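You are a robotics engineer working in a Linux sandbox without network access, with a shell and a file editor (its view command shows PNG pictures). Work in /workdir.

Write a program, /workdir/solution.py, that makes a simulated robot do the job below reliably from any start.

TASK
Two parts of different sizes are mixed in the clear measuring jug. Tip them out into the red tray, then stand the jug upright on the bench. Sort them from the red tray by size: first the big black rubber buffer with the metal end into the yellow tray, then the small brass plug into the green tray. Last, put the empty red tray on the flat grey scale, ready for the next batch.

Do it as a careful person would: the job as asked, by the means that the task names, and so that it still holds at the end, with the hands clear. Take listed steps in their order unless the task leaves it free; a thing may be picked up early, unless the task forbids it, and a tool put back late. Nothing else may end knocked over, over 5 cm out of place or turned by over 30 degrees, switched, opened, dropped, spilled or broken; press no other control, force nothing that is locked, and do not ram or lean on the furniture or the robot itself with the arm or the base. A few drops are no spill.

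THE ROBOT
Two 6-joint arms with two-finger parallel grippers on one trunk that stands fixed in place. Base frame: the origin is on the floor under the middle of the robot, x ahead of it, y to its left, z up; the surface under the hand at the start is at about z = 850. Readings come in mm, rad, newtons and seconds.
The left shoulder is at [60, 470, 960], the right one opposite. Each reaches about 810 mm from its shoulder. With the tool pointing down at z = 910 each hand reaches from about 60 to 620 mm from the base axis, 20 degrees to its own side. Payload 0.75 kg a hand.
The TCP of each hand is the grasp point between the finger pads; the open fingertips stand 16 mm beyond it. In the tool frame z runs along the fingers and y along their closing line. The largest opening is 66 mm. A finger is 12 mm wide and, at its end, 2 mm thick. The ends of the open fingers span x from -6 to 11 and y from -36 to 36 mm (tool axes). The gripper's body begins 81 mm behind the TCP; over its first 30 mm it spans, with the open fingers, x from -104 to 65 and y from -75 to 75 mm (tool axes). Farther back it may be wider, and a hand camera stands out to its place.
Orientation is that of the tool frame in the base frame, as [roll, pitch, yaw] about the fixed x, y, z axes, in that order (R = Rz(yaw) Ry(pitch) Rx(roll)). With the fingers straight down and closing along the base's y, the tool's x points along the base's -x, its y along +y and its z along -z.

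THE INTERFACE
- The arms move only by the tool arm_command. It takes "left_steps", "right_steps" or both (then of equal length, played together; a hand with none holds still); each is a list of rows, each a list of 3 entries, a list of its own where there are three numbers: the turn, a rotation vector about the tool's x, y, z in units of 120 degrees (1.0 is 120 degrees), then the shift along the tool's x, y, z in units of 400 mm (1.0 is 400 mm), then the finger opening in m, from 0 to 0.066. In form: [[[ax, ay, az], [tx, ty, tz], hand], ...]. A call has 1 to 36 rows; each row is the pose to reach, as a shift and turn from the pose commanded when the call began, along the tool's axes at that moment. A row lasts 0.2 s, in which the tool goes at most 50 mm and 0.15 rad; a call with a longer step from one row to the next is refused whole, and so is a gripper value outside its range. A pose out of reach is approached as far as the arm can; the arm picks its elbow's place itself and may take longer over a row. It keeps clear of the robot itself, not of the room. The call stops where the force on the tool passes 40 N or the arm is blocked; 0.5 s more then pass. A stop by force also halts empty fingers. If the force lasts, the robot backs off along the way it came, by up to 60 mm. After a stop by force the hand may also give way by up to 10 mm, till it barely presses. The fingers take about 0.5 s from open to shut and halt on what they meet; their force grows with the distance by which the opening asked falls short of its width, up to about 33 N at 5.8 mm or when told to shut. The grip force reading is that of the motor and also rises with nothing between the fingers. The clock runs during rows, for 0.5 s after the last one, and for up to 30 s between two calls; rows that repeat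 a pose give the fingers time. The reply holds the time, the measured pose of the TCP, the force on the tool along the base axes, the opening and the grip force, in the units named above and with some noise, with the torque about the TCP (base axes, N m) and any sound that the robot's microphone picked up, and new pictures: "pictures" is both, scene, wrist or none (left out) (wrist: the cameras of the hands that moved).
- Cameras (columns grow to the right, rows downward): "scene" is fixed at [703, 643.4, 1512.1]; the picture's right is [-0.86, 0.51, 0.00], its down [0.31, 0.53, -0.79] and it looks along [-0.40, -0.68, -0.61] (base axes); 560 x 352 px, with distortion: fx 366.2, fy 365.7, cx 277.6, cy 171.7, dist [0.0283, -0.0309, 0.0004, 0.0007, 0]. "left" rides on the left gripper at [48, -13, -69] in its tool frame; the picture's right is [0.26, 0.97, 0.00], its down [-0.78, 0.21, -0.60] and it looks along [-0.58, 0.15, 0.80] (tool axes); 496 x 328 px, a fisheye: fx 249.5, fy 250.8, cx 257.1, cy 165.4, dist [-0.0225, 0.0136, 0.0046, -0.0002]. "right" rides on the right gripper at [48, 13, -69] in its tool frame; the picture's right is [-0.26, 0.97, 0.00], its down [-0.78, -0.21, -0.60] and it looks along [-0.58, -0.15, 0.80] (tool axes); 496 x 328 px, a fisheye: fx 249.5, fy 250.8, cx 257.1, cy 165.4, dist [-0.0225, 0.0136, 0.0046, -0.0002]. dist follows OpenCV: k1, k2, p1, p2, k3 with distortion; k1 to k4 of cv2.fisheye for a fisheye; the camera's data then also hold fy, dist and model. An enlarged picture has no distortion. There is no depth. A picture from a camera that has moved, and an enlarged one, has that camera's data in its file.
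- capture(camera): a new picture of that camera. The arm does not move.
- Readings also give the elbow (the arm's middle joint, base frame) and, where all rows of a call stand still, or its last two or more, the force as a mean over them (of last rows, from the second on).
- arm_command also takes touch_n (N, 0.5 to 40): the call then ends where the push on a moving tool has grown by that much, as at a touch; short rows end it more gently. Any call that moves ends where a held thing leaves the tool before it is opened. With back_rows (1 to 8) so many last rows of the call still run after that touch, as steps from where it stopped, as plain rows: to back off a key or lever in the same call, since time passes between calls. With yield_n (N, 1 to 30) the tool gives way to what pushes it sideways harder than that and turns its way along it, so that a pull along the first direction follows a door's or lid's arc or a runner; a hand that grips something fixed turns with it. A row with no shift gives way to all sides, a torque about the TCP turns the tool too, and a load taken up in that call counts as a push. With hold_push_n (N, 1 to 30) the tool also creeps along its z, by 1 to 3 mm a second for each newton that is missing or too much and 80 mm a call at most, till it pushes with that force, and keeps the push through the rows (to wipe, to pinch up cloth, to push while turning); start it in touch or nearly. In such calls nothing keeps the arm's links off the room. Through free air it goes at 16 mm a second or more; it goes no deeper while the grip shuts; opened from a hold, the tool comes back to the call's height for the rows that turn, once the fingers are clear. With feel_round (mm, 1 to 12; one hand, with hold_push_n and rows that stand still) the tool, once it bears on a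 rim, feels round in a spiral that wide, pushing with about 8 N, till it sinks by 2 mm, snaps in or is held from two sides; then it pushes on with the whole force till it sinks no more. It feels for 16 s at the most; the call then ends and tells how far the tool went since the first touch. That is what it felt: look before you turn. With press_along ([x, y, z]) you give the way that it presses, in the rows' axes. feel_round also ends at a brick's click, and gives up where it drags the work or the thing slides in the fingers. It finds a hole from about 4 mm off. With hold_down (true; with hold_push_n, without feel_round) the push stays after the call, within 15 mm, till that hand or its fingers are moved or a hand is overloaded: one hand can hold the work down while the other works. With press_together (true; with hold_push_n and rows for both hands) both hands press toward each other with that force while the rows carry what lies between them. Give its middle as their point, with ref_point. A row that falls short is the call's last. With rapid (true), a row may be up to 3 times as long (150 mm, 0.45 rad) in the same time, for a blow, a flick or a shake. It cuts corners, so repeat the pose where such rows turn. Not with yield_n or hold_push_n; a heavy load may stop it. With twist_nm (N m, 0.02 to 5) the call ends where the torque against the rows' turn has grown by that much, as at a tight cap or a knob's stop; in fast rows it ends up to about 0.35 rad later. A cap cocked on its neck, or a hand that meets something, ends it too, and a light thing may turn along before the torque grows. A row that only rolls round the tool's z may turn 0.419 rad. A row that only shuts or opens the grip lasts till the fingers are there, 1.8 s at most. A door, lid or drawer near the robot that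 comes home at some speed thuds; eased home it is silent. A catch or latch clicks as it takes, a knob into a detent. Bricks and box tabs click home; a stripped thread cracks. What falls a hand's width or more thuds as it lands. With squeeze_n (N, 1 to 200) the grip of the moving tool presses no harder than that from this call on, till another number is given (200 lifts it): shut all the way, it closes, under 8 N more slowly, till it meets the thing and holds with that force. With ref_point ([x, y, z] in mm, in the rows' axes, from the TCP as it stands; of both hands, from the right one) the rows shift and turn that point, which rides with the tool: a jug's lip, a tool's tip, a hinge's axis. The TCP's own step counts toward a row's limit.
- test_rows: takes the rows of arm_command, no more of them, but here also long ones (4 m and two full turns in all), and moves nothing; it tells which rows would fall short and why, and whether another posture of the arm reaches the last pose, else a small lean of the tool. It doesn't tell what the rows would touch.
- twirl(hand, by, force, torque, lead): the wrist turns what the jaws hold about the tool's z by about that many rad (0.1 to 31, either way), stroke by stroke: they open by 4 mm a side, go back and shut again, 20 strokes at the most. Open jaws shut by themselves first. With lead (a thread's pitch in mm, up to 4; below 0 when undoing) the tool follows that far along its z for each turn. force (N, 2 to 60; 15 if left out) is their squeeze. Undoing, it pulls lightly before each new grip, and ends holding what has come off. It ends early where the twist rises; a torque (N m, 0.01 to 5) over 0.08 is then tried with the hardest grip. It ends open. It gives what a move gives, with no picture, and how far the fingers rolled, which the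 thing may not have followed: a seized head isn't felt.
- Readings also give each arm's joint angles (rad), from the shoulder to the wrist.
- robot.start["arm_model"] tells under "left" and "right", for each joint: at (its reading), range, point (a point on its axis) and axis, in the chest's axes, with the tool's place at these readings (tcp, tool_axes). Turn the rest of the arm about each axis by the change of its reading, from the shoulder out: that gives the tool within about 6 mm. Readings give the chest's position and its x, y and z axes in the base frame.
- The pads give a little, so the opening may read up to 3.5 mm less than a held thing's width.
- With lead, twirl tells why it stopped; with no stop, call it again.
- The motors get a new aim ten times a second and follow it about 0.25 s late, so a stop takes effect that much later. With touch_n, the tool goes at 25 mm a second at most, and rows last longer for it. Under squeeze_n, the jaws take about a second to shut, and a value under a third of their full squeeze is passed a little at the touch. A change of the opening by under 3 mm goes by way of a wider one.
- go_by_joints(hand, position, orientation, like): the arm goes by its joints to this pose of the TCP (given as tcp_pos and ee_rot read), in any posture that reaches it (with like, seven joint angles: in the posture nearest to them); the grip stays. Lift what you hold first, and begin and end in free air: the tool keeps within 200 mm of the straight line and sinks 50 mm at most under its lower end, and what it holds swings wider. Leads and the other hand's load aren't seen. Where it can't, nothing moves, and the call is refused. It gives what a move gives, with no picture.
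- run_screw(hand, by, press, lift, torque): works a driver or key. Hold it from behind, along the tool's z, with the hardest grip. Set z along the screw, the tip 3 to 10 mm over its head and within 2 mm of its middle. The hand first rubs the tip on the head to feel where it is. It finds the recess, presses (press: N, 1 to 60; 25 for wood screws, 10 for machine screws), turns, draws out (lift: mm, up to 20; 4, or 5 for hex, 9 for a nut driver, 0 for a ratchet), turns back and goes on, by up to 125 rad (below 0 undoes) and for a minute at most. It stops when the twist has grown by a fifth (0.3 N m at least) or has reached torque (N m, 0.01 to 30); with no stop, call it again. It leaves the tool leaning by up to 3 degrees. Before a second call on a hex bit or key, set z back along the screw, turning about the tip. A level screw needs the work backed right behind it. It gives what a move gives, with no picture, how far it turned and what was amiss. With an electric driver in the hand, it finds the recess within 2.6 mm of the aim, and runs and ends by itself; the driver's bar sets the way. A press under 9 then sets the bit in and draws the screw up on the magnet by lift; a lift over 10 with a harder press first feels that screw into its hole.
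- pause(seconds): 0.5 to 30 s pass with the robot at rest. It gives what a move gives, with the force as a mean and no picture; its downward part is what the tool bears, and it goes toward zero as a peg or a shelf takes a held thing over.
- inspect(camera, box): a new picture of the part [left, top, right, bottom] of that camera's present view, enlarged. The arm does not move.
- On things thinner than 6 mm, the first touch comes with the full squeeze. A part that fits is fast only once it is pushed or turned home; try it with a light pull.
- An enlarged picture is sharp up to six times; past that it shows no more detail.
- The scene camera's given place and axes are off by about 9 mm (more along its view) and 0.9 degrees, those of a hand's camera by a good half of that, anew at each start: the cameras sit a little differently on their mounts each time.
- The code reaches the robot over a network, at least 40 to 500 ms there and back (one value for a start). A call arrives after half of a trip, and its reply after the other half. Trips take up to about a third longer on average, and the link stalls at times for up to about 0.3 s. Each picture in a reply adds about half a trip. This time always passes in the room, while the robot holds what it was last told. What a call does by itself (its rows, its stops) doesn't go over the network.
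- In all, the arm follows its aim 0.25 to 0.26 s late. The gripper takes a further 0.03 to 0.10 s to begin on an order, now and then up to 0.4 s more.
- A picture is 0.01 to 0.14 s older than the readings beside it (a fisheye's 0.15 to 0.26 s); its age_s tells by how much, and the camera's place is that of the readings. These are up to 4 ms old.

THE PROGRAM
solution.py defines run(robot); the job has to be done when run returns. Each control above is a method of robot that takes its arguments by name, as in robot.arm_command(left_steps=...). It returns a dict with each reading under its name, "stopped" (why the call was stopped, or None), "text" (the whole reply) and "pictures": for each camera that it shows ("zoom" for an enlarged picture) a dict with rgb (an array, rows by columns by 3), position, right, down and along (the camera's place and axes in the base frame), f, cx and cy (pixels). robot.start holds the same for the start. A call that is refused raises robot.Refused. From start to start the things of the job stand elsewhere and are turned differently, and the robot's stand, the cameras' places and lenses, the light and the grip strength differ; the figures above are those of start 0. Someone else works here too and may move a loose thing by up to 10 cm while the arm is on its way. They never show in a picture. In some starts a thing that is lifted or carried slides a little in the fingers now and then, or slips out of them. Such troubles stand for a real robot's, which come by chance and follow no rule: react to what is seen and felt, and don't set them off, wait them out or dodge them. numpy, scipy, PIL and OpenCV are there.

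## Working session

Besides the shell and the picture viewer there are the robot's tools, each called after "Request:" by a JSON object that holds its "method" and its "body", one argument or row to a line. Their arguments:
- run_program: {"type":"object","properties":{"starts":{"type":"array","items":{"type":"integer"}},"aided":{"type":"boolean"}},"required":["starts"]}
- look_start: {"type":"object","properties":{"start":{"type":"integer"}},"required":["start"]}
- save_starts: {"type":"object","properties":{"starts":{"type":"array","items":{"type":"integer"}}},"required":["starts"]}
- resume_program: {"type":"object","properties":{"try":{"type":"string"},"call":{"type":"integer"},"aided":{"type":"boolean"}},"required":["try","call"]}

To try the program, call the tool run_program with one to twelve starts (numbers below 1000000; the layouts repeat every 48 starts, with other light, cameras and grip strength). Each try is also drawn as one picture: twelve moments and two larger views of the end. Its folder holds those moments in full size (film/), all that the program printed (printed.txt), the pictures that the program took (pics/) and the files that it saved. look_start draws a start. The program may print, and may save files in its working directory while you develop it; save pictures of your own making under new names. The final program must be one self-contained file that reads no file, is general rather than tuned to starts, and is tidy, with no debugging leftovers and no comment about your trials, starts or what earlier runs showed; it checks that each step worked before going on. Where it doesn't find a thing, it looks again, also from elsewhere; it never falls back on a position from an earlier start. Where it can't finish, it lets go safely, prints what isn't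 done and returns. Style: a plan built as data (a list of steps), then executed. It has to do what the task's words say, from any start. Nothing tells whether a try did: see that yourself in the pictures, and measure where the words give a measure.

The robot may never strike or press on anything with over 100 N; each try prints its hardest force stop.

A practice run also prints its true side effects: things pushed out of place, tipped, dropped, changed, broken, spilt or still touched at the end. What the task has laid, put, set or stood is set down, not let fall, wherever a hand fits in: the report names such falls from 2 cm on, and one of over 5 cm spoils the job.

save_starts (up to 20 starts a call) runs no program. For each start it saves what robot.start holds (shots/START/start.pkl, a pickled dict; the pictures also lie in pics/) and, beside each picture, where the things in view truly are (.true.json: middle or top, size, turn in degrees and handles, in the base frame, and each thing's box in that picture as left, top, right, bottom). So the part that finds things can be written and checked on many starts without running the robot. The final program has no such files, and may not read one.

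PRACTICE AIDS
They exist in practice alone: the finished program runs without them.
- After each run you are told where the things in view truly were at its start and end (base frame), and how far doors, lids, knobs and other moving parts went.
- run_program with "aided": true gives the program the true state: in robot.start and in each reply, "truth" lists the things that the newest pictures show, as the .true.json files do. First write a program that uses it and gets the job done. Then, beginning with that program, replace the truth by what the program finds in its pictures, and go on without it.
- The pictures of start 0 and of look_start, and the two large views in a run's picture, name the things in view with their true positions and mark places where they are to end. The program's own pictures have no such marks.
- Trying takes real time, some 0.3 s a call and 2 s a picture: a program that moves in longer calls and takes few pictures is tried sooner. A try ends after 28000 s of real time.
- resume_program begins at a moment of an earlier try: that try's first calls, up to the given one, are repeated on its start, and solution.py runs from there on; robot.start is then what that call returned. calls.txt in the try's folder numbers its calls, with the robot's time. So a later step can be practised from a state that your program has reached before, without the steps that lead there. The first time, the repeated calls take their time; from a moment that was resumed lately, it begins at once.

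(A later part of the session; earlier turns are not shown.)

Request:
{"method": "run_program", "body": {
  "starts": [6000,6002,6003,6004,6006,6007,6009,6010,6011,6013,6014,6016]
}}

```text
start 6000: the program ran to its end; ended at 468 s after 161 calls; force stops 0; side effects: none; picture: runs/039_start6000/film.png
truly, at the start (base frame, mm): measuring jug middle [374.0, 285.0, 922.0], turned -90.0 degrees; parts tray middle [297.0, 39.0, 867.0], turned 157.0 degrees; packing top top [600.0, 145.0, 850.0], turned -90.0 degrees; rubber buffer middle [374.0, 280.0, 879.0], turned -90.0 degrees; parts tray middle [599.0, 254.0, 867.0], turned -175.0 degrees; brass plug middle [374.0, 320.0, 869.0], turned -90.0 degrees; parts tray middle [592.0, 40.0, 867.0], turned -93.0 degrees; flat scale pan top [432.0, -150.0, 868.0], turned -90.0 degrees; emergency stop button middle [490.0, -425.0, 920.0], slid to 0.0 (shut 0.0, open 8.0); reset button middle [490.0, -493.0, 901.0], slid to -0.0 (shut 0.0, open 4.0); stop button middle [490.0, -561.0, 901.0], slid to -0.0 (shut 0.0, open 4.0); start button middle [490.0, -629.0, 901.0], slid to -0.0 (shut 0.0, open 4.0); roller direction switch middle [560.0, -493.0, 907.0], turned to 90.0 degrees (shut 0.0, open 90.0); main switch middle [560.0, -425.0, 908.0], turned to 90.0 degrees (shut 0.0, open 90.0); mode switch middle [560.0, -561.0, 907.0], turned to 0.0 degrees (shut 0.0, open 90.0); speed dial middle [490.0, -697.0, 906.0], turned to 45.0 degrees (shut 0.0, open 90.0)
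truly, at the end (base frame, mm): measuring jug middle [394.0, 441.0, 922.0], turned -91.0 degrees; parts tray middle [434.0, -147.0, 885.0], turned 91.0 degrees; packing top top [600.0, 145.0, 850.0], turned -90.0 degrees; rubber buffer middle [620.0, 245.0, 874.0], turned -20.0 degrees; parts tray middle [599.0, 254.0, 867.0], turned -175.0 degrees; brass plug middle [610.0, 34.0, 867.0], turned 118.0 degrees; parts tray middle [592.0, 40.0, 867.0], turned -93.0 degrees; flat scale pan top [432.0, -151.0, 868.0], turned -89.0 degrees; emergency stop button middle [490.0, -425.0, 920.0], slid to 0.0 (shut 0.0, open 8.0); reset button middle [490.0, -493.0, 901.0], slid to -0.0 (shut 0.0, open 4.0); stop button middle [490.0, -561.0, 901.0], slid to -0.0 (shut 0.0, open 4.0); sponge middle [344.0, 650.0, 866.0]; start button middle [490.0, -629.0, 901.0], slid to -0.0 (shut 0.0, open 4.0); roller direction switch middle [560.0, -493.0, 907.0], turned to 90.0 degrees (shut 0.0, open 90.0); main switch middle [560.0, -425.0, 908.0], turned to 90.0 degrees (shut 0.0, open 90.0); spray bottle middle [510.0, 680.0, 985.0], turned -70.0 degrees
truly, parts that move: emergency stop button slides from 0 (shut) to 8 (open) mm: 0 at the start, 0 to 0 on the way, 0 at the end; reset button slides from 0 (shut) to 4 (open) mm: -0 at the start, -0 to -0 on the way, -0 at the end; stop button slides from 0 (shut) to 4 (open) mm: -0 at the start, -0 to -0 on the way, -0 at the end; start button slides from 0 (shut) to 4 (open) mm: -0 at the start, -0 to -0 on the way, -0 at the end; roller direction switch turns from 0 (shut) to 90 (open) degrees: 90 at the start, 90 to 90 on the way, 90 at the end; main switch turns from 0 (shut) to 90 (open) degrees: 90 at the start, 90 to 90 on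 the way, 90 at the end; mode switch turns from 0 (shut) to 90 (open) degrees: 0 at the start, 0 to 0 on the way, 0 at the end; speed dial turns from 0 (shut) to 90 (open) degrees: 45 at the start, 45 to 45 on the way, 45 at the end
Could not put the red tray on the scale: it slipped from the right hand.
Done.

start 6002: the program ran to its end; ended at 475 s after 165 calls; force stops 0; side effects: none; picture: runs/039_start6002/film.png
truly, at the start (base frame, mm): measuring jug middle [353.0, 235.0, 922.0], turned -90.0 degrees; parts tray middle [278.0, 0.0, 867.0], turned -100.0 degrees; packing top top [600.0, 95.0, 850.0], turned -90.0 degrees; rubber buffer middle [353.0, 230.0, 879.0], turned -90.0 degrees; parts tray middle [530.0, 197.0, 867.0], turned 152.0 degrees; brass plug middle [353.0, 270.0, 869.0], turned -90.0 degrees; parts tray middle [547.0, 12.0, 867.0], turned 173.0 degrees; flat scale pan top [411.0, -200.0, 868.0], turned -90.0 degrees; emergency stop button middle [490.0, -475.0, 920.0], slid to 0.0 (shut 0.0, open 8.0); reset button middle [490.0, -543.0, 901.0], slid to -0.0 (shut 0.0, open 4.0); stop button middle [490.0, -611.0, 901.0], slid to -0.0 (shut 0.0, open 4.0); main switch middle [560.0, -475.0, 908.0], turned to 90.0 degrees (shut 0.0, open 90.0); flat scale tare button middle [307.0, -255.0, 869.0], slid to -0.0 (shut 0.0, open 2.0); roller direction switch middle [560.0, -543.0, 907.0], turned to 90.0 degrees (shut 0.0, open 90.0); start button middle [490.0, -679.0, 901.0], slid to -0.0 (shut 0.0, open 4.0); mode switch middle [560.0, -611.0, 907.0], turned to 0.0 degrees (shut 0.0, open 90.0)
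truly, at the end (base frame, mm): measuring jug middle [367.0, 384.0, 922.0], turned -94.0 degrees; parts tray middle [412.0, -201.0, 885.0], turned -90.0 degrees; packing top top [600.0, 95.0, 850.0], turned -90.0 degrees; rubber buffer middle [527.0, 182.0, 874.0], turned -36.0 degrees; parts tray middle [530.0, 197.0, 867.0], turned 152.0 degrees; brass plug middle [557.0, -2.0, 867.0], turned 80.0 degrees; parts tray middle [547.0, 12.0, 867.0], turned 173.0 degrees; flat scale pan top [411.0, -200.0, 868.0], turned -90.0 degrees; emergency stop button middle [490.0, -475.0, 920.0], slid to 0.0 (shut 0.0, open 8.0); sponge middle [323.0, 600.0, 866.0]; reset button middle [490.0, -543.0, 901.0], slid to -0.0 (shut 0.0, open 4.0); flat scale tare button middle [307.0, -255.0, 869.0], slid to -0.0 (shut 0.0, open 2.0); stop button middle [490.0, -611.0, 901.0], slid to -0.0 (shut 0.0, open 4.0); main switch middle [560.0, -475.0, 908.0], turned to 90.0 degrees (shut 0.0, open 90.0); roller direction switch middle [560.0, -543.0, 907.0], turned to 90.0 degrees (shut 0.0, open 90.0); microfibre cloth middle [515.0, 494.0, 862.0]
truly, parts that move: emergency stop button slides from 0 (shut) to 8 (open) mm: 0 at the start, 0 to 0 on the way, 0 at the end; reset button slides from 0 (shut) to 4 (open) mm: -0 at the start, -0 to -0 on the way, -0 at the end; stop button slides from 0 (shut) to 4 (open) mm: -0 at the start, -0 to -0 on the way, -0 at the end; main switch turns from 0 (shut) to 90 (open) degrees: 90 at the start, 90 to 90 on the way, 90 at the end; flat scale tare button slides from 0 (shut) to 2 (open) mm: -0 at the start, -0 to -0 on the way, -0 at the end; roller direction switch turns from 0 (shut) to 90 (open) degrees: 90 at the start, 90 to 90 on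 the way, 90 at the end; start button slides from 0 (shut) to 4 (open) mm: -0 at the start, -0 to -0 on the way, -0 at the end; mode switch turns from 0 (shut) to 90 (open) degrees: 0 at the start, 0 to 0 on the way, 0 at the end
Could not put the plug into the green tray: it slipped from the left hand.
Done.

start 6003: the program ran to its end; ended at 372 s after 140 calls; force stops 0; side effects: none; picture: runs/039_start6003/film.png
truly, at the start (base frame, mm): measuring jug middle [320.0, 194.0, 922.0], turned -90.0 degrees; parts tray middle [350.0, -27.0, 867.0], turned 55.0 degrees; packing top top [600.0, 95.0, 850.0], turned -90.0 degrees; rubber buffer middle [320.0, 189.0, 879.0], turned -90.0 degrees; parts tray middle [510.0, 173.0, 867.0], turned -18.0 degrees; brass plug middle [320.0, 229.0, 869.0], turned -90.0 degrees; parts tray middle [556.0, -21.0, 867.0], turned -106.0 degrees; flat scale pan top [378.0, -241.0, 868.0], turned -90.0 degrees; flat scale middle [360.0, -241.0, 859.0], turned -90.0 degrees; flat scale tare button middle [274.0, -296.0, 869.0], slid to -0.0 (shut 0.0, open 2.0); sponge middle [290.0, 559.0, 866.0]
truly, at the end (base frame, mm): measuring jug middle [337.0, 347.0, 922.0], turned -90.0 degrees; parts tray middle [379.0, -240.0, 885.0], turned 90.0 degrees; packing top top [600.0, 95.0, 850.0], turned -90.0 degrees; rubber buffer middle [513.0, 172.0, 874.0], turned 148.0 degrees; parts tray middle [510.0, 173.0, 867.0], turned -18.0 degrees; brass plug middle [553.0, -15.0, 867.0], turned -20.0 degrees; parts tray middle [556.0, -21.0, 867.0], turned -106.0 degrees; flat scale pan top [378.0, -241.0, 868.0], turned -90.0 degrees; emergency stop button middle [490.0, -475.0, 920.0], slid to 0.0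 (shut 0.0, open 8.0); flat scale tare button middle [274.0, -296.0, 869.0], slid to -0.0 (shut 0.0, open 2.0); reset button middle [490.0, -543.0, 901.0], slid to -0.0 (shut 0.0, open 4.0); stop button middle [490.0, -611.0, 901.0], slid to -0.0 (shut 0.0, open 4.0); main switch middle [560.0, -475.0, 908.0], turned to 90.0 degrees (shut 0.0, open 90.0); roller direction switch middle [560.0, -543.0, 907.0], turned to 90.0 degrees (shut 0.0, open 90.0); flat scale middle [360.0, -241.0, 859.0], turned -90.0 degrees; start button middle [490.0, -679.0, 901.0], slid to -0.0 (shut 0.0, open 4.0)
truly, parts that move: flat scale tare button slides from 0 (shut) to 2 (open) mm: -0 at the start, -0 to -0 on the way, -0 at the end; emergency stop button slides from 0 (shut) to 8 (open) mm: 0 at the start, 0 to 0 on the way, 0 at the end; reset button slides from 0 (shut) to 4 (open) mm: -0 at the start, -0 to -0 on the way, -0 at the end; stop button slides from 0 (shut) to 4 (open) mm: -0 at the start, -0 to -0 on the way, -0 at the end; main switch turns from 0 (shut) to 90 (open) degrees: 90 at the start, 90 to 90 on the way, 90 at the end; roller direction switch turns from 0 (shut) to 90 (open) degrees: 90 at the start, 90 to 90 on the way, 90 at the end; start button slides from 0 (shut) to 4 (open) mm: -0 at the start, -0 to -0 on the way, -0 at the end; mode switch turns from 0 (shut) to 90 (open) degrees: 0 at the start, 0 to 0 on the way, 0 at the end
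Done.

start 6004: the program ran to its end; ended at 455 s after 160 calls; force stops 0; side effects: none; picture: runs/039_start6004/film.png
truly, at the start (base frame, mm): measuring jug middle [320.0, 174.0, 922.0], turned -90.0 degrees; parts tray middle [286.0, -63.0, 867.0], turned 14.0 degrees; packing top top [600.0, 95.0, 850.0], turned -90.0 degrees; rubber buffer middle [320.0, 169.0, 879.0], turned -90.0 degrees; parts tray middle [528.0, 148.0, 867.0], turned 78.0 degrees; brass plug middle [320.0, 209.0, 869.0], turned -90.0 degrees; parts tray middle [491.0, -47.0, 867.0], turned -5.0 degrees; flat scale pan top [378.0, -261.0, 868.0], turned -90.0 degrees; flat scale middle [360.0, -261.0, 859.0], turned -90.0 degrees; flat scale tare button middle [274.0, -316.0, 869.0], slid to -0.0 (shut 0.0, open 2.0); sponge middle [290.0, 539.0, 866.0]
truly, at the end (base frame, mm): measuring jug middle [338.0, 330.0, 922.0], turned -97.0 degrees; parts tray middle [380.0, -260.0, 885.0], turned -91.0 degrees; packing top top [600.0, 95.0, 850.0], turned -90.0 degrees; rubber buffer middle [533.0, 143.0, 874.0], turned 176.0 degrees; parts tray middle [528.0, 148.0, 867.0], turned 78.0 degrees; brass plug middle [488.0, -44.0, 869.0], turned 145.0 degrees; parts tray middle [491.0, -47.0, 867.0], turned -5.0 degrees; flat scale pan top [378.0, -261.0, 868.0], turned -90.0 degrees; sponge middle [290.0, 539.0, 866.0]; emergency stop button middle [490.0, -475.0, 920.0], slid to 0.0 (shut 0.0, open 8.0); flat scale tare button middle [274.0, -316.0, 869.0], slid to -0.0 (shut 0.0, open 2.0); reset button middle [490.0, -543.0, 901.0], slid to -0.0 (shut 0.0, open 4.0); stop button middle [490.0, -611.0, 901.0], slid to -0.0 (shut 0.0, open 4.0); flat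 scale middle [360.0, -261.0, 859.0], turned -90.0 degrees; main switch middle [560.0, -475.0, 908.0], turned to 90.0 degrees (shut 0.0, open 90.0); roller direction switch middle [560.0, -543.0, 907.0], turned to 90.0 degrees (shut 0.0, open 90.0)
truly, parts that move: flat scale tare button slides from 0 (shut) to 2 (open) mm: -0 at the start, -0 to -0 on the way, -0 at the end; stop button slides from 0 (shut) to 4 (open) mm: -0 at the start, -0 to -0 on the way, -0 at the end; main switch turns from 0 (shut) to 90 (open) degrees: 90 at the start, 90 to 90 on the way, 90 at the end; roller direction switch turns from 0 (shut) to 90 (open) degrees: 90 at the start, 90 to 90 on the way, 90 at the end; start button slides from 0 (shut) to 4 (open) mm: -0 at the start, -0 to -0 on the way, -0 at the end; mode switch turns from 0 (shut) to 90 (open) degrees: 0 at the start, 0 to 0 on the way, 0 at the end; speed dial turns from 0 (shut) to 90 (open) degrees: 45 at the start, 45 to 45 on the way, 45 at the end; emergency stop button slides from 0 (shut) to 8 (open) mm: 0 at the start, 0 to 0 on the way, 0 at the end
Could not put the plug into the green tray: it slipped from the right hand.
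Done.

start 6006: the program ran to its end; ended at 358 s after 138 calls; force stops 0; side effects: none; picture: runs/039_start6006/film.png
truly, at the start (base frame, mm): measuring jug middle [286.0, 135.0, 922.0], turned -90.0 degrees; parts tray middle [312.0, -106.0, 867.0], turned -15.0 degrees; packing top top [600.0, -5.0, 850.0], turned -90.0 degrees; rubber buffer middle [286.0, 130.0, 879.0], turned -90.0 degrees; parts tray middle [451.0, 94.0, 867.0], turned -4.0 degrees; brass plug middle [286.0, 170.0, 869.0], turned -90.0 degrees; parts tray middle [575.0, -132.0, 867.0], turned -22.0 degrees; flat scale pan top [344.0, -300.0, 868.0], turned -90.0 degrees; flat scale middle [326.0, -300.0, 859.0], turned -90.0 degrees; flat scale tare button middle [240.0, -355.0, 869.0], slid to -0.0 (shut 0.0, open 2.0)
truly, at the end (base frame, mm): measuring jug middle [297.0, 285.0, 922.0], turned -90.0 degrees; parts tray middle [345.0, -299.0, 885.0], turned -90.0 degrees; packing top top [600.0, -5.0, 850.0], turned -90.0 degrees; rubber buffer middle [453.0, 107.0, 874.0], turned -6.0 degrees; parts tray middle [451.0, 94.0, 867.0], turned -4.0 degrees; brass plug middle [581.0, -122.0, 867.0], turned 76.0 degrees; parts tray middle [575.0, -132.0, 867.0], turned -22.0 degrees; flat scale pan top [344.0, -300.0, 868.0], turned -90.0 degrees; spray bottle trigger middle [497.0, 564.0, 1075.0], turned to -0.0 degrees (shut 0.0, open 20.0); flat scale tare button middle [240.0, -355.0, 869.0], slid to -0.0 (shut 0.0, open 2.0); spray bottle middle [510.0, 530.0, 985.0], turned -70.0 degrees; emergency stop button middle [490.0, -575.0, 920.0], slid to 0.0 (shut 0.0, open 8.0); flat scale middle [326.0, -300.0, 859.0], turned -90.0 degrees; reset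 button middle [490.0, -643.0, 901.0], slid to -0.0 (shut 0.0, open 4.0); main switch middle [560.0, -575.0, 908.0], turned to 90.0 degrees (shut 0.0, open 90.0); microfibre cloth middle [515.0, 394.0, 862.0]
truly, parts that move: flat scale tare button slides from 0 (shut) to 2 (open) mm: -0 at the start, -0 to -0 on the way, -0 at the end; emergency stop button slides from 0 (shut) to 8 (open) mm: 0 at the start, 0 to 0 on the way, 0 at the end; reset button slides from 0 (shut) to 4 (open) mm: -0 at the start, -0 to -0 on the way, -0 at the end; main switch turns from 0 (shut) to 90 (open) degrees: 90 at the start, 90 to 90 on the way, 90 at the end; stop button slides from 0 (shut) to 4 (open) mm: -0 at the start, -0 to -0 on the way, -0 at the end; roller direction switch turns from 0 (shut) to 90 (open) degrees: 90 at the start, 90 to 90 on the way, 90 at the end; mode switch turns from 0 (shut) to 90 (open) degrees: 0 at the start, 0 to 0 on the way, 0 at the end; spray bottle trigger turns from 0 (shut) to 20 (open) degrees: -0 at the start, -0 to -0 on the way, -0 at the end
Done.

start 6007: the program ran to its end; ended at 478 s after 160 calls; force stops 0; side effects: none; picture: runs/039_start6007/film.png
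truly, at the start (base frame, mm): measuring jug middle [253.0, 235.0, 922.0], turned -90.0 degrees; parts tray middle [276.0, 20.0, 867.0], turned -8.0 degrees; packing top top [600.0, 95.0, 850.0], turned -90.0 degrees; rubber buffer middle [253.0, 230.0, 879.0], turned -90.0 degrees; parts tray middle [427.0, 213.0, 867.0], turned 117.0 degrees; brass plug middle [253.0, 270.0, 869.0], turned -90.0 degrees; parts tray middle [540.0, -54.0, 867.0], turned -1.0 degrees; flat scale pan top [311.0, -200.0, 868.0], turned -90.0 degrees; flat scale middle [293.0, -200.0, 859.0], turned -90.0 degrees; flat scale tare button middle [207.0, -255.0, 869.0], slid to -0.0 (shut 0.0, open 2.0)
truly, at the end (base frame, mm): measuring jug middle [278.0, 389.0, 922.0], turned -88.0 degrees; parts tray middle [311.0, -200.0, 885.0], turned -91.0 degrees; packing top top [600.0, 95.0, 850.0], turned -90.0 degrees; rubber buffer middle [432.0, 210.0, 874.0], turned -64.0 degrees; parts tray middle [427.0, 213.0, 867.0], turned 117.0 degrees; brass plug middle [556.0, -20.0, 867.0], turned 92.0 degrees; parts tray middle [540.0, -54.0, 867.0], turned -1.0 degrees; flat scale pan top [311.0, -200.0, 868.0], turned -90.0 degrees; emergency stop button middle [490.0, -475.0, 920.0], slid to 0.0 (shut 0.0, open 8.0); sponge middle [223.0, 600.0, 866.0]; reset button middle [490.0, -543.0, 901.0], slid to -0.0 (shut 0.0, open 4.0); flat scale tare button middle [207.0, -255.0, 869.0], slid to -0.0 (shut 0.0, open 2.0); stop button middle [490.0, -611.0, 901.0], slid to -0.0 (shut 0.0, open 4.0); microfibre cloth middle [516.0, 494.0, 862.0]; main switch middle [560.0, -475.0, 908.0], turned to 90.0 degrees (shut 0.0, open 90.0); roller direction switch middle [560.0, -543.0, 907.0],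 turned to 90.0 degrees (shut 0.0, open 90.0)
truly, parts that move: flat scale tare button slides from 0 (shut) to 2 (open) mm: -0 at the start, -0 to -0 on the way, -0 at the end; emergency stop button slides from 0 (shut) to 8 (open) mm: 0 at the start, 0 to 0 on the way, 0 at the end; reset button slides from 0 (shut) to 4 (open) mm: -0 at the start, -0 to -0 on the way, -0 at the end; stop button slides from 0 (shut) to 4 (open) mm: -0 at the start, -0 to -0 on the way, -0 at the end; main switch turns from 0 (shut) to 90 (open) degrees: 90 at the start, 90 to 90 on the way, 90 at the end; start button slides from 0 (shut) to 4 (open) mm: -0 at the start, -0 to -0 on the way, -0 at the end; mode switch turns from 0 (shut) to 90 (open) degrees: 0 at the start, 0 to 0 on the way, 0 at the end; roller direction switch turns from 0 (shut) to 90 (open) degrees: 90 at the start, 90 to 90 on the way, 90 at the end
Could not put the plug into the green tray: it slipped from the right hand.
Done.

start 6009: the program ran to its end; ended at 433 s after 140 calls; force stops 0; side effects: none; picture: runs/039_start6009/film.png
truly, at the start (base frame, mm): measuring jug middle [320.0, 172.0, 922.0], turned -90.0 degrees; parts tray middle [361.0, -69.0, 867.0], turned 176.0 degrees; packing top top [600.0, 95.0, 850.0], turned -90.0 degrees; rubber buffer middle [320.0, 167.0, 879.0], turned -90.0 degrees; parts tray middle [485.0, 112.0, 867.0], turned -175.0 degrees; brass plug middle [320.0, 207.0, 869.0], turned -90.0 degrees; parts tray middle [554.0, -35.0, 867.0], turned -177.0 degrees; flat scale pan top [378.0, -263.0, 868.0], turned -90.0 degrees; flat scale middle [360.0, -263.0, 859.0], turned -90.0 degrees; flat scale tare button middle [274.0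, -318.0, 869.0], slid to -0.0 (shut 0.0, open 2.0); sponge middle [290.0, 537.0, 866.0]
truly, at the end (base frame, mm): measuring jug middle [333.0, 321.0, 922.0], turned -94.0 degrees; parts tray middle [381.0, -263.0, 885.0], turned 90.0 degrees; packing top top [600.0, 95.0, 850.0], turned -90.0 degrees; rubber buffer middle [477.0, 121.0, 874.0], turned -39.0 degrees; parts tray middle [485.0, 112.0, 867.0], turned -175.0 degrees; brass plug middle [565.0, -40.0, 867.0], turned 108.0 degrees; parts tray middle [554.0, -35.0, 867.0], turned -177.0 degrees; flat scale pan top [378.0, -263.0, 868.0], turned -90.0 degrees; sponge middle [290.0, 537.0, 866.0]; emergency stop button middle [490.0, -475.0, 920.0], slid to 0.0 (shut 0.0, open 8.0); flat scale tare button middle [274.0, -318.0, 869.0], slid to -0.0 (shut 0.0, open 2.0); reset button middle [490.0, -543.0, 901.0], slid to -0.0 (shut 0.0, open 4.0); stop button middle [490.0, -611.0, 901.0], slid to -0.0 (shut 0.0, open 4.0); flat scale middle [360.0, -263.0, 859.0], turned -90.0 degrees; main switch middle [560.0, -475.0, 908.0], turned to 90.0 degrees (shut 0.0, open 90.0); microfibre cloth middle [515.0, 494.0, 862.0]
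truly, parts that move: flat scale tare button slides from 0 (shut) to 2 (open) mm: -0 at the start, -0 to -0 on the way, -0 at the end; stop button slides from 0 (shut) to 4 (open) mm: -0 at the start, -0 to -0 on the way, -0 at the end; main switch turns from 0 (shut) to 90 (open) degrees: 90 at the start, 90 to 90 on the way, 90 at the end; roller direction switch turns from 0 (shut) to 90 (open) degrees: 90 at the start, 90 to 90 on the way, 90 at the end; start button slides from 0 (shut) to 4 (open) mm: -0 at the start, -0 to -0 on the way, -0 at the end; mode switch turns from 0 (shut) to 90 (open) degrees: 0 at the start, 0 to 0 on the way, 0 at the end; speed dial turns from 0 (shut) to 90 (open) degrees: 45 at the start, 45 to 45 on the way, 45 at the end; emergency stop button slides from 0 (shut) to 8 (open) mm: 0 at the start, 0 to 0 on the way, 0 at the end
Done.

start 6010: the program ran to its end; ended at 392 s after 143 calls; force stops 0; side effects: none; picture: runs/039_start6010/film.png
truly, at the start (base frame, mm): measuring jug middle [320.0, 224.0, 922.0], turned -90.0 degrees; parts tray middle [363.0, 1.0, 867.0], turned -6.0 degrees; packing top top [600.0, 45.0, 850.0], turned -90.0 degrees; rubber buffer middle [320.0, 219.0, 879.0], turned -90.0 degrees; parts tray middle [515.0, 189.0, 867.0], turned 144.0 degrees; brass plug middle [320.0, 259.0, 869.0], turned -90.0 degrees; parts tray middle [562.0, -15.0, 867.0], turned 178.0 degrees; flat scale pan top [378.0, -211.0, 868.0], turned -90.0 degrees; flat scale middle [360.0, -211.0, 859.0], turned -90.0 degrees; flat scale tare button middle [274.0, -266.0, 869.0], slid to -0.0 (shut 0.0, open 2.0); microfibre cloth middle [515.0, 444.0, 862.0]
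truly, at the end (base frame, mm): measuring jug middle [340.0, 374.0, 922.0], turned -92.0 degrees; parts tray middle [379.0, -210.0, 885.0], turned -90.0 degrees; packing top top [600.0, 45.0, 850.0], turned -90.0 degrees; rubber buffer middle [514.0, 185.0, 874.0], turned -31.0 degrees; parts tray middle [515.0, 189.0, 867.0], turned 144.0 degrees; brass plug middle [550.0, -24.0, 867.0], turned 33.0 degrees; parts tray middle [562.0, -15.0, 867.0], turned 177.0 degrees; flat scale pan top [378.0, -211.0, 868.0], turned -90.0 degrees; sponge middle [290.0, 589.0, 866.0]; emergency stop button middle [490.0, -525.0, 920.0], slid to 0.0 (shut 0.0, open 8.0); spray bottle middle [510.0, 580.0, 985.0], turned -70.0 degrees; reset button middle [490.0, -593.0, 901.0], slid to -0.0 (shut 0.0, open 4.0); flat scale tare button middle [274.0, -266.0, 869.0], slid to -0.0 (shut 0.0, open 2.0); main switch middle [560.0, -525.0, 908.0], turned to 90.0 degrees (shut 0.0, open 90.0); stop button middle [490.0, -661.0, 901.0], slid to -0.0 (shut 0.0, open 4.0); microfibre cloth middle [515.0, 444.0, 862.0]
truly, parts that move: flat scale tare button slides from 0 (shut) to 2 (open) mm: -0 at the start, -0 to -0 on the way, -0 at the end; emergency stop button slides from 0 (shut) to 8 (open) mm: 0 at the start, 0 to 0 on the way, 0 at the end; reset button slides from 0 (shut) to 4 (open) mm: -0 at the start, -0 to -0 on the way, -0 at the end; main switch turns from 0 (shut) to 90 (open) degrees: 90 at the start, 90 to 90 on the way, 90 at the end; stop button slides from 0 (shut) to 4 (open) mm: -0 at the start, -0 to -0 on the way, -0 at the end; roller direction switch turns from 0 (shut) to 90 (open) degrees: 90 at the start, 90 to 90 on the way, 90 at the end; mode switch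 turns from 0 (shut) to 90 (open) degrees: 0 at the start, 0 to 0 on the way, 0 at the end; start button slides from 0 (shut) to 4 (open) mm: -0 at the start, -0 to -0 on the way, -0 at the end
Done.

start 6011: the program ran to its end; ended at 384 s after 141 calls; force stops 0; side effects: none; picture: runs/039_start6011/film.png
truly, at the start (base frame, mm): measuring jug middle [277.0, 285.0, 922.0], turned -90.0 degrees; parts tray middle [332.0, 49.0, 867.0], turned 162.0 degrees; packing top top [600.0, 145.0, 850.0], turned -90.0 degrees; rubber buffer middle [277.0, 280.0, 879.0], turned -90.0 degrees; parts tray middle [487.0, 263.0, 867.0], turned -67.0 degrees; brass plug middle [277.0, 320.0, 869.0], turned -90.0 degrees; parts tray middle [546.0, 73.0, 867.0], turned 178.0 degrees; flat scale pan top [335.0, -150.0, 868.0], turned -90.0 degrees; emergency stop button middle [490.0, -425.0, 920.0], slid to 0.0 (shut 0.0, open 8.0); reset button middle [490.0, -493.0, 901.0], slid to -0.0 (shut 0.0, open 4.0); stop button middle [490.0, -561.0, 901.0], slid to -0.0 (shut 0.0, open 4.0); start button middle [490.0, -629.0, 901.0], slid to -0.0 (shut 0.0, open 4.0); roller direction switch middle [560.0, -493.0, 907.0], turned to 90.0 degrees (shut 0.0, open 90.0); main switch middle [560.0, -425.0, 908.0], turned to 90.0 degrees (shut 0.0, open 90.0); mode switch middle [560.0, -561.0, 907.0], turned to 0.0 degrees (shut 0.0, open 90.0); speed dial middle [490.0, -697.0, 906.0], turned to 45.0 degrees (shut 0.0, open 90.0)
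truly, at the end (base frame, mm): measuring jug middle [293.0, 440.0, 922.0], turned -92.0 degrees; parts tray middle [337.0, -147.0, 885.0], turned 90.0 degrees; packing top top [600.0, 145.0, 850.0], turned -90.0 degrees; rubber buffer middle [491.0, 264.0, 874.0], turned -147.0 degrees; parts tray middle [485.0, 264.0, 867.0], turned -67.0 degrees; brass plug middle [554.0, 67.0, 867.0], turned -26.0 degrees; parts tray middle [546.0, 73.0, 867.0], turned 178.0 degrees; flat scale pan top [335.0, -150.0, 868.0], turned -90.0 degrees; emergency stop button middle [490.0, -425.0, 920.0], slid to 0.0 (shut 0.0, open 8.0); reset button middle [490.0, -493.0, 901.0], slid to -0.0 (shut 0.0, open 4.0); sponge middle [247.0, 650.0, 866.0]; stop button middle [490.0, -561.0, 901.0], slid to -0.0 (shut 0.0, open 4.0); start button middle [490.0, -629.0, 901.0], slid to -0.0 (shut 0.0, open 4.0); main switch middle [560.0, -425.0, 908.0], turned to 90.0 degrees (shut 0.0, open 90.0); roller direction switch middle [560.0, -493.0, 907.0], turned to 90.0 degrees (shut 0.0, open 90.0); microfibre cloth middle [515.0, 544.0, 862.0]
truly, parts that move: emergency stop button slides from 0 (shut) to 8 (open) mm: 0 at the start, 0 to 0 on the way, 0 at the end; reset button slides from 0 (shut) to 4 (open) mm: -0 at the start, -0 to -0 on the way, -0 at the end; stop button slides from 0 (shut) to 4 (open) mm: -0 at the start, -0 to -0 on the way, -0 at the end; start button slides from 0 (shut) to 4 (open) mm: -0 at the start, -0 to -0 on the way, -0 at the end; roller direction switch turns from 0 (shut) to 90 (open) degrees: 90 at the start, 90 to 90 on the way, 90 at the end; main switch turns from 0 (shut) to 90 (open) degrees: 90 at the start, 90 to 90 on the way, 90 at the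 end; mode switch turns from 0 (shut) to 90 (open) degrees: 0 at the start, 0 to 0 on the way, 0 at the end; speed dial turns from 0 (shut) to 90 (open) degrees: 45 at the start, 45 to 45 on the way, 45 at the end
Done.

start 6013: the program ran to its end; ended at 405 s after 148 calls; force stops 1, the hardest at 40 N; side effects: none; picture: runs/039_start6013/film.png
truly, at the start (base frame, mm): measuring jug middle [320.0, 282.0, 922.0], turned -90.0 degrees; parts tray middle [327.0, 31.0, 867.0], turned -169.0 degrees; packing top top [600.0, 95.0, 850.0], turned -90.0 degrees; rubber buffer middle [320.0, 277.0, 879.0], turned -90.0 degrees; parts tray middle [523.0, 185.0, 867.0], turned 91.0 degrees; brass plug middle [320.0, 317.0, 869.0], turned -90.0 degrees; parts tray middle [581.0, -43.0, 867.0], turned 9.0 degrees; flat scale pan top [378.0, -153.0, 868.0], turned -90.0 degrees; flat scale middle [360.0, -153.0, 859.0], turned -90.0 degrees; flat scale tare button middle [274.0, -208.0, 869.0], slid to -0.0 (shut 0.0, open 2.0)
truly, at the end (base frame, mm): measuring jug middle [397.0, 427.0, 922.0], turned -84.0 degrees; parts tray middle [377.0, -154.0, 885.0], turned 89.0 degrees; packing top top [600.0, 95.0, 850.0], turned -90.0 degrees; rubber buffer middle [532.0, 208.0, 874.0], turned -164.0 degrees; parts tray middle [524.0, 185.0, 867.0], turned 91.0 degrees; brass plug middle [559.0, -50.0, 867.0], turned 141.0 degrees; parts tray middle [581.0, -43.0, 867.0], turned 9.0 degrees; flat scale pan top [378.0, -153.0, 868.0], turned -90.0 degrees; emergency stop button middle [490.0, -475.0, 920.0], slid to 0.0 (shut 0.0, open 8.0); reset button middle [490.0, -543.0, 901.0], slid to -0.0 (shut 0.0, open 4.0); sponge middle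 [290.0, 647.0, 866.0]; stop button middle [490.0, -611.0, 901.0], slid to -0.0 (shut 0.0, open 4.0); main switch middle [560.0, -475.0, 908.0], turned to 90.0 degrees (shut 0.0, open 90.0); roller direction switch middle [560.0, -543.0, 907.0], turned to 90.0 degrees (shut 0.0, open 90.0); flat scale tare button middle [274.0, -208.0, 869.0], slid to -0.0 (shut 0.0, open 2.0); start button middle [490.0, -679.0, 901.0], slid to -0.0 (shut 0.0, open 4.0)
truly, parts that move: flat scale tare button slides from 0 (shut) to 2 (open) mm: -0 at the start, -0 to -0 on the way, -0 at the end; emergency stop button slides from 0 (shut) to 8 (open) mm: 0 at the start, 0 to 0 on the way, 0 at the end; reset button slides from 0 (shut) to 4 (open) mm: -0 at the start, -0 to -0 on the way, -0 at the end; stop button slides from 0 (shut) to 4 (open) mm: -0 at the start, -0 to -0 on the way, -0 at the end; main switch turns from 0 (shut) to 90 (open) degrees: 90 at the start, 90 to 90 on the way, 90 at the end; start button slides from 0 (shut) to 4 (open) mm: -0 at the start, -0 to -0 on the way, -0 at the end; mode switch turns from 0 (shut) to 90 (open) degrees: 0 at the start, 0 to 0 on the way, 0 at the end; speed dial turns from 0 (shut) to 90 (open) degrees: 45 at the start, 45 to 45 on the way, 45 at the end
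Done.

start 6014: the program ran to its end; ended at 392 s after 141 calls; force stops 0; side effects: none; picture: runs/039_start6014/film.png
truly, at the start (base frame, mm): measuring jug middle [373.0, 235.0, 922.0], turned -90.0 degrees; parts tray middle [308.0, 3.0, 867.0], turned -156.0 degrees; packing top top [600.0, 95.0, 850.0], turned -90.0 degrees; rubber buffer middle [373.0, 230.0, 879.0], turned -90.0 degrees; parts tray middle [570.0, 212.0, 867.0], turned 173.0 degrees; brass plug middle [373.0, 270.0, 869.0], turned -90.0 degrees; parts tray middle [583.0, 0.0, 867.0], turned -90.0 degrees; flat scale pan top [431.0, -200.0, 868.0], turned -90.0 degrees; flat scale tare button middle [327.0, -255.0, 869.0], slid to -0.0 (shut 0.0, open 2.0); flat scale middle [413.0, -200.0, 859.0], turned -90.0 degrees
truly, at the end (base frame, mm): measuring jug middle [387.0, 385.0, 922.0], turned -89.0 degrees; parts tray middle [431.0, -199.0, 885.0], turned 90.0 degrees; packing top top [600.0, 95.0, 850.0], turned -90.0 degrees; rubber buffer middle [574.0, 203.0, 874.0], turned 30.0 degrees; parts tray middle [570.0, 212.0, 867.0], turned 173.0 degrees; brass plug middle [609.0, -1.0, 867.0], turned -148.0 degrees; parts tray middle [583.0, 0.0, 867.0], turned -90.0 degrees; flat scale pan top [431.0, -200.0, 868.0], turned -90.0 degrees; emergency stop button middle [490.0, -475.0, 920.0], slid to 0.0 (shut 0.0, open 8.0); sponge middle [343.0, 600.0, 866.0]; reset button middle [490.0, -543.0, 901.0], slid to -0.0 (shut 0.0, open 4.0); flat scale tare button middle [327.0, -255.0, 869.0], slid to -0.0 (shut 0.0, open 2.0); stop button middle [490.0, -611.0, 901.0], slid to -0.0 (shut 0.0, open 4.0); main switch middle [560.0, -475.0, 908.0],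 turned to 90.0 degrees (shut 0.0, open 90.0); roller direction switch middle [560.0, -543.0, 907.0], turned to 90.0 degrees (shut 0.0, open 90.0); start button middle [490.0, -679.0, 901.0], slid to -0.0 (shut 0.0, open 4.0)
truly, parts that move: flat scale tare button slides from 0 (shut) to 2 (open) mm: -0 at the start, -0 to -0 on the way, -0 at the end; emergency stop button slides from 0 (shut) to 8 (open) mm: 0 at the start, 0 to 0 on the way, 0 at the end; main switch turns from 0 (shut) to 90 (open) degrees: 90 at the start, 90 to 90 on the way, 90 at the end; roller direction switch turns from 0 (shut) to 90 (open) degrees: 90 at the start, 90 to 90 on the way, 90 at the end; start button slides from 0 (shut) to 4 (open) mm: -0 at the start, -0 to -0 on the way, -0 at the end; speed dial turns from 0 (shut) to 90 (open) degrees: 45 at the start, 45 to 45 on the way, 45 at the end; clamp switch turns from 0 (shut) to 90 (open) degrees: 0 at the start, 0 to 0 on the way, 0 at the end; reset button slides from 0 (shut) to 4 (open) mm: -0 at the start, -0 to -0 on the way, -0 at the end
Done.

start 6016: the program ran to its end; ended at 393 s after 139 calls; force stops 0; side effects: none; picture: runs/039_start6016/film.png
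truly, at the start (base frame, mm): measuring jug middle [256.0, 235.0, 922.0], turned -90.0 degrees; parts tray middle [276.0, 0.0, 867.0], turned -90.0 degrees; packing top top [600.0, 95.0, 850.0], turned -90.0 degrees; rubber buffer middle [256.0, 230.0, 879.0], turned -90.0 degrees; parts tray middle [443.0, 197.0, 867.0], turned 0.0 degrees; brass plug middle [256.0, 270.0, 869.0], turned -90.0 degrees; parts tray middle [448.0, 39.0, 867.0], turned 12.0 degrees; flat scale pan top [314.0, -200.0, 868.0], turned -90.0 degrees; emergency stop button middle [490.0, -475.0, 920.0], slid to 0.0 (shut 0.0, open 8.0); reset button middle [490.0, -543.0, 901.0], slid to -0.0 (shut 0.0, open 4.0); stop button middle [490.0, -611.0, 901.0], slid to -0.0 (shut 0.0, open 4.0); main switch middle [560.0, -475.0, 908.0], turned to 90.0 degrees (shut 0.0, open 90.0); roller direction switch middle [560.0, -543.0, 907.0], turned to 90.0 degrees (shut 0.0, open 90.0); flat scale tare button middle [210.0, -255.0, 869.0], slid to -0.0 (shut 0.0, open 2.0); start button middle [490.0, -679.0, 901.0], slid to -0.0 (shut 0.0, open 4.0); mode switch middle [560.0, -611.0, 907.0], turned to 0.0 degrees (shut 0.0, open 90.0)
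truly, at the end (base frame, mm): measuring jug middle [269.0, 390.0, 922.0], turned -94.0 degrees; parts tray middle [316.0, -201.0, 885.0], turned -90.0 degrees; packing top top [600.0, 95.0, 850.0], turned -90.0 degrees; rubber buffer middle [449.0, 195.0, 873.0], turned -5.0 degrees; parts tray middle [443.0, 197.0, 867.0], turned 0.0 degrees; brass plug middle [451.0, 35.0, 867.0], turned -12.0 degrees; parts tray middle [448.0, 39.0, 867.0], turned 11.0 degrees; flat scale pan top [314.0, -200.0, 868.0], turned -90.0 degrees; emergency stop button middle [490.0, -475.0, 920.0], slid to 0.0 (shut 0.0, open 8.0); reset button middle [490.0, -543.0, 901.0], slid to -0.0 (shut 0.0, open 4.0); stop button middle [490.0, -611.0, 901.0], slid to -0.0 (shut 0.0, open 4.0); flat scale tare button middle [210.0, -255.0, 869.0], slid to -0.0 (shut 0.0, open 2.0); main switch middle [560.0, -475.0, 908.0], turned to 90.0 degrees (shut 0.0, open 90.0); roller direction switch middle [560.0, -543.0, 907.0], turned to 90.0 degrees (shut 0.0, open 90.0); start button middle [490.0, -679.0, 901.0], slid to -0.0 (shut 0.0, open 4.0); mode switch middle [560.0, -611.0, 907.0], turned to 0.0 degrees (shut 0.0, open 90.0)
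truly, parts that move: emergency stop button slides from 0 (shut) to 8 (open) mm: 0 at the start, 0 to 0 on the way, 0 at the end; reset button slides from 0 (shut) to 4 (open) mm: -0 at the start, -0 to -0 on the way, -0 at the end; stop button slides from 0 (shut) to 4 (open) mm: -0 at the start, -0 to -0 on the way, -0 at the end; main switch turns from 0 (shut) to 90 (open) degrees: 90 at the start, 90 to 90 on the way, 90 at the end; roller direction switch turns from 0 (shut) to 90 (open) degrees: 90 at the start, 90 to 90 on the way, 90 at the end; flat scale tare button slides from 0 (shut) to 2 (open) mm: -0 at the start, -0 to -0 on the way, -0 at the end; start button slides from 0 (shut) to 4 (open) mm: -0 at the start, -0 to -0 on the way, -0 at the end; mode switch turns from 0 (shut) to 90 (open) degrees: 0 at the start, 0 to 0 on the way, 0 at the end
Done.
```

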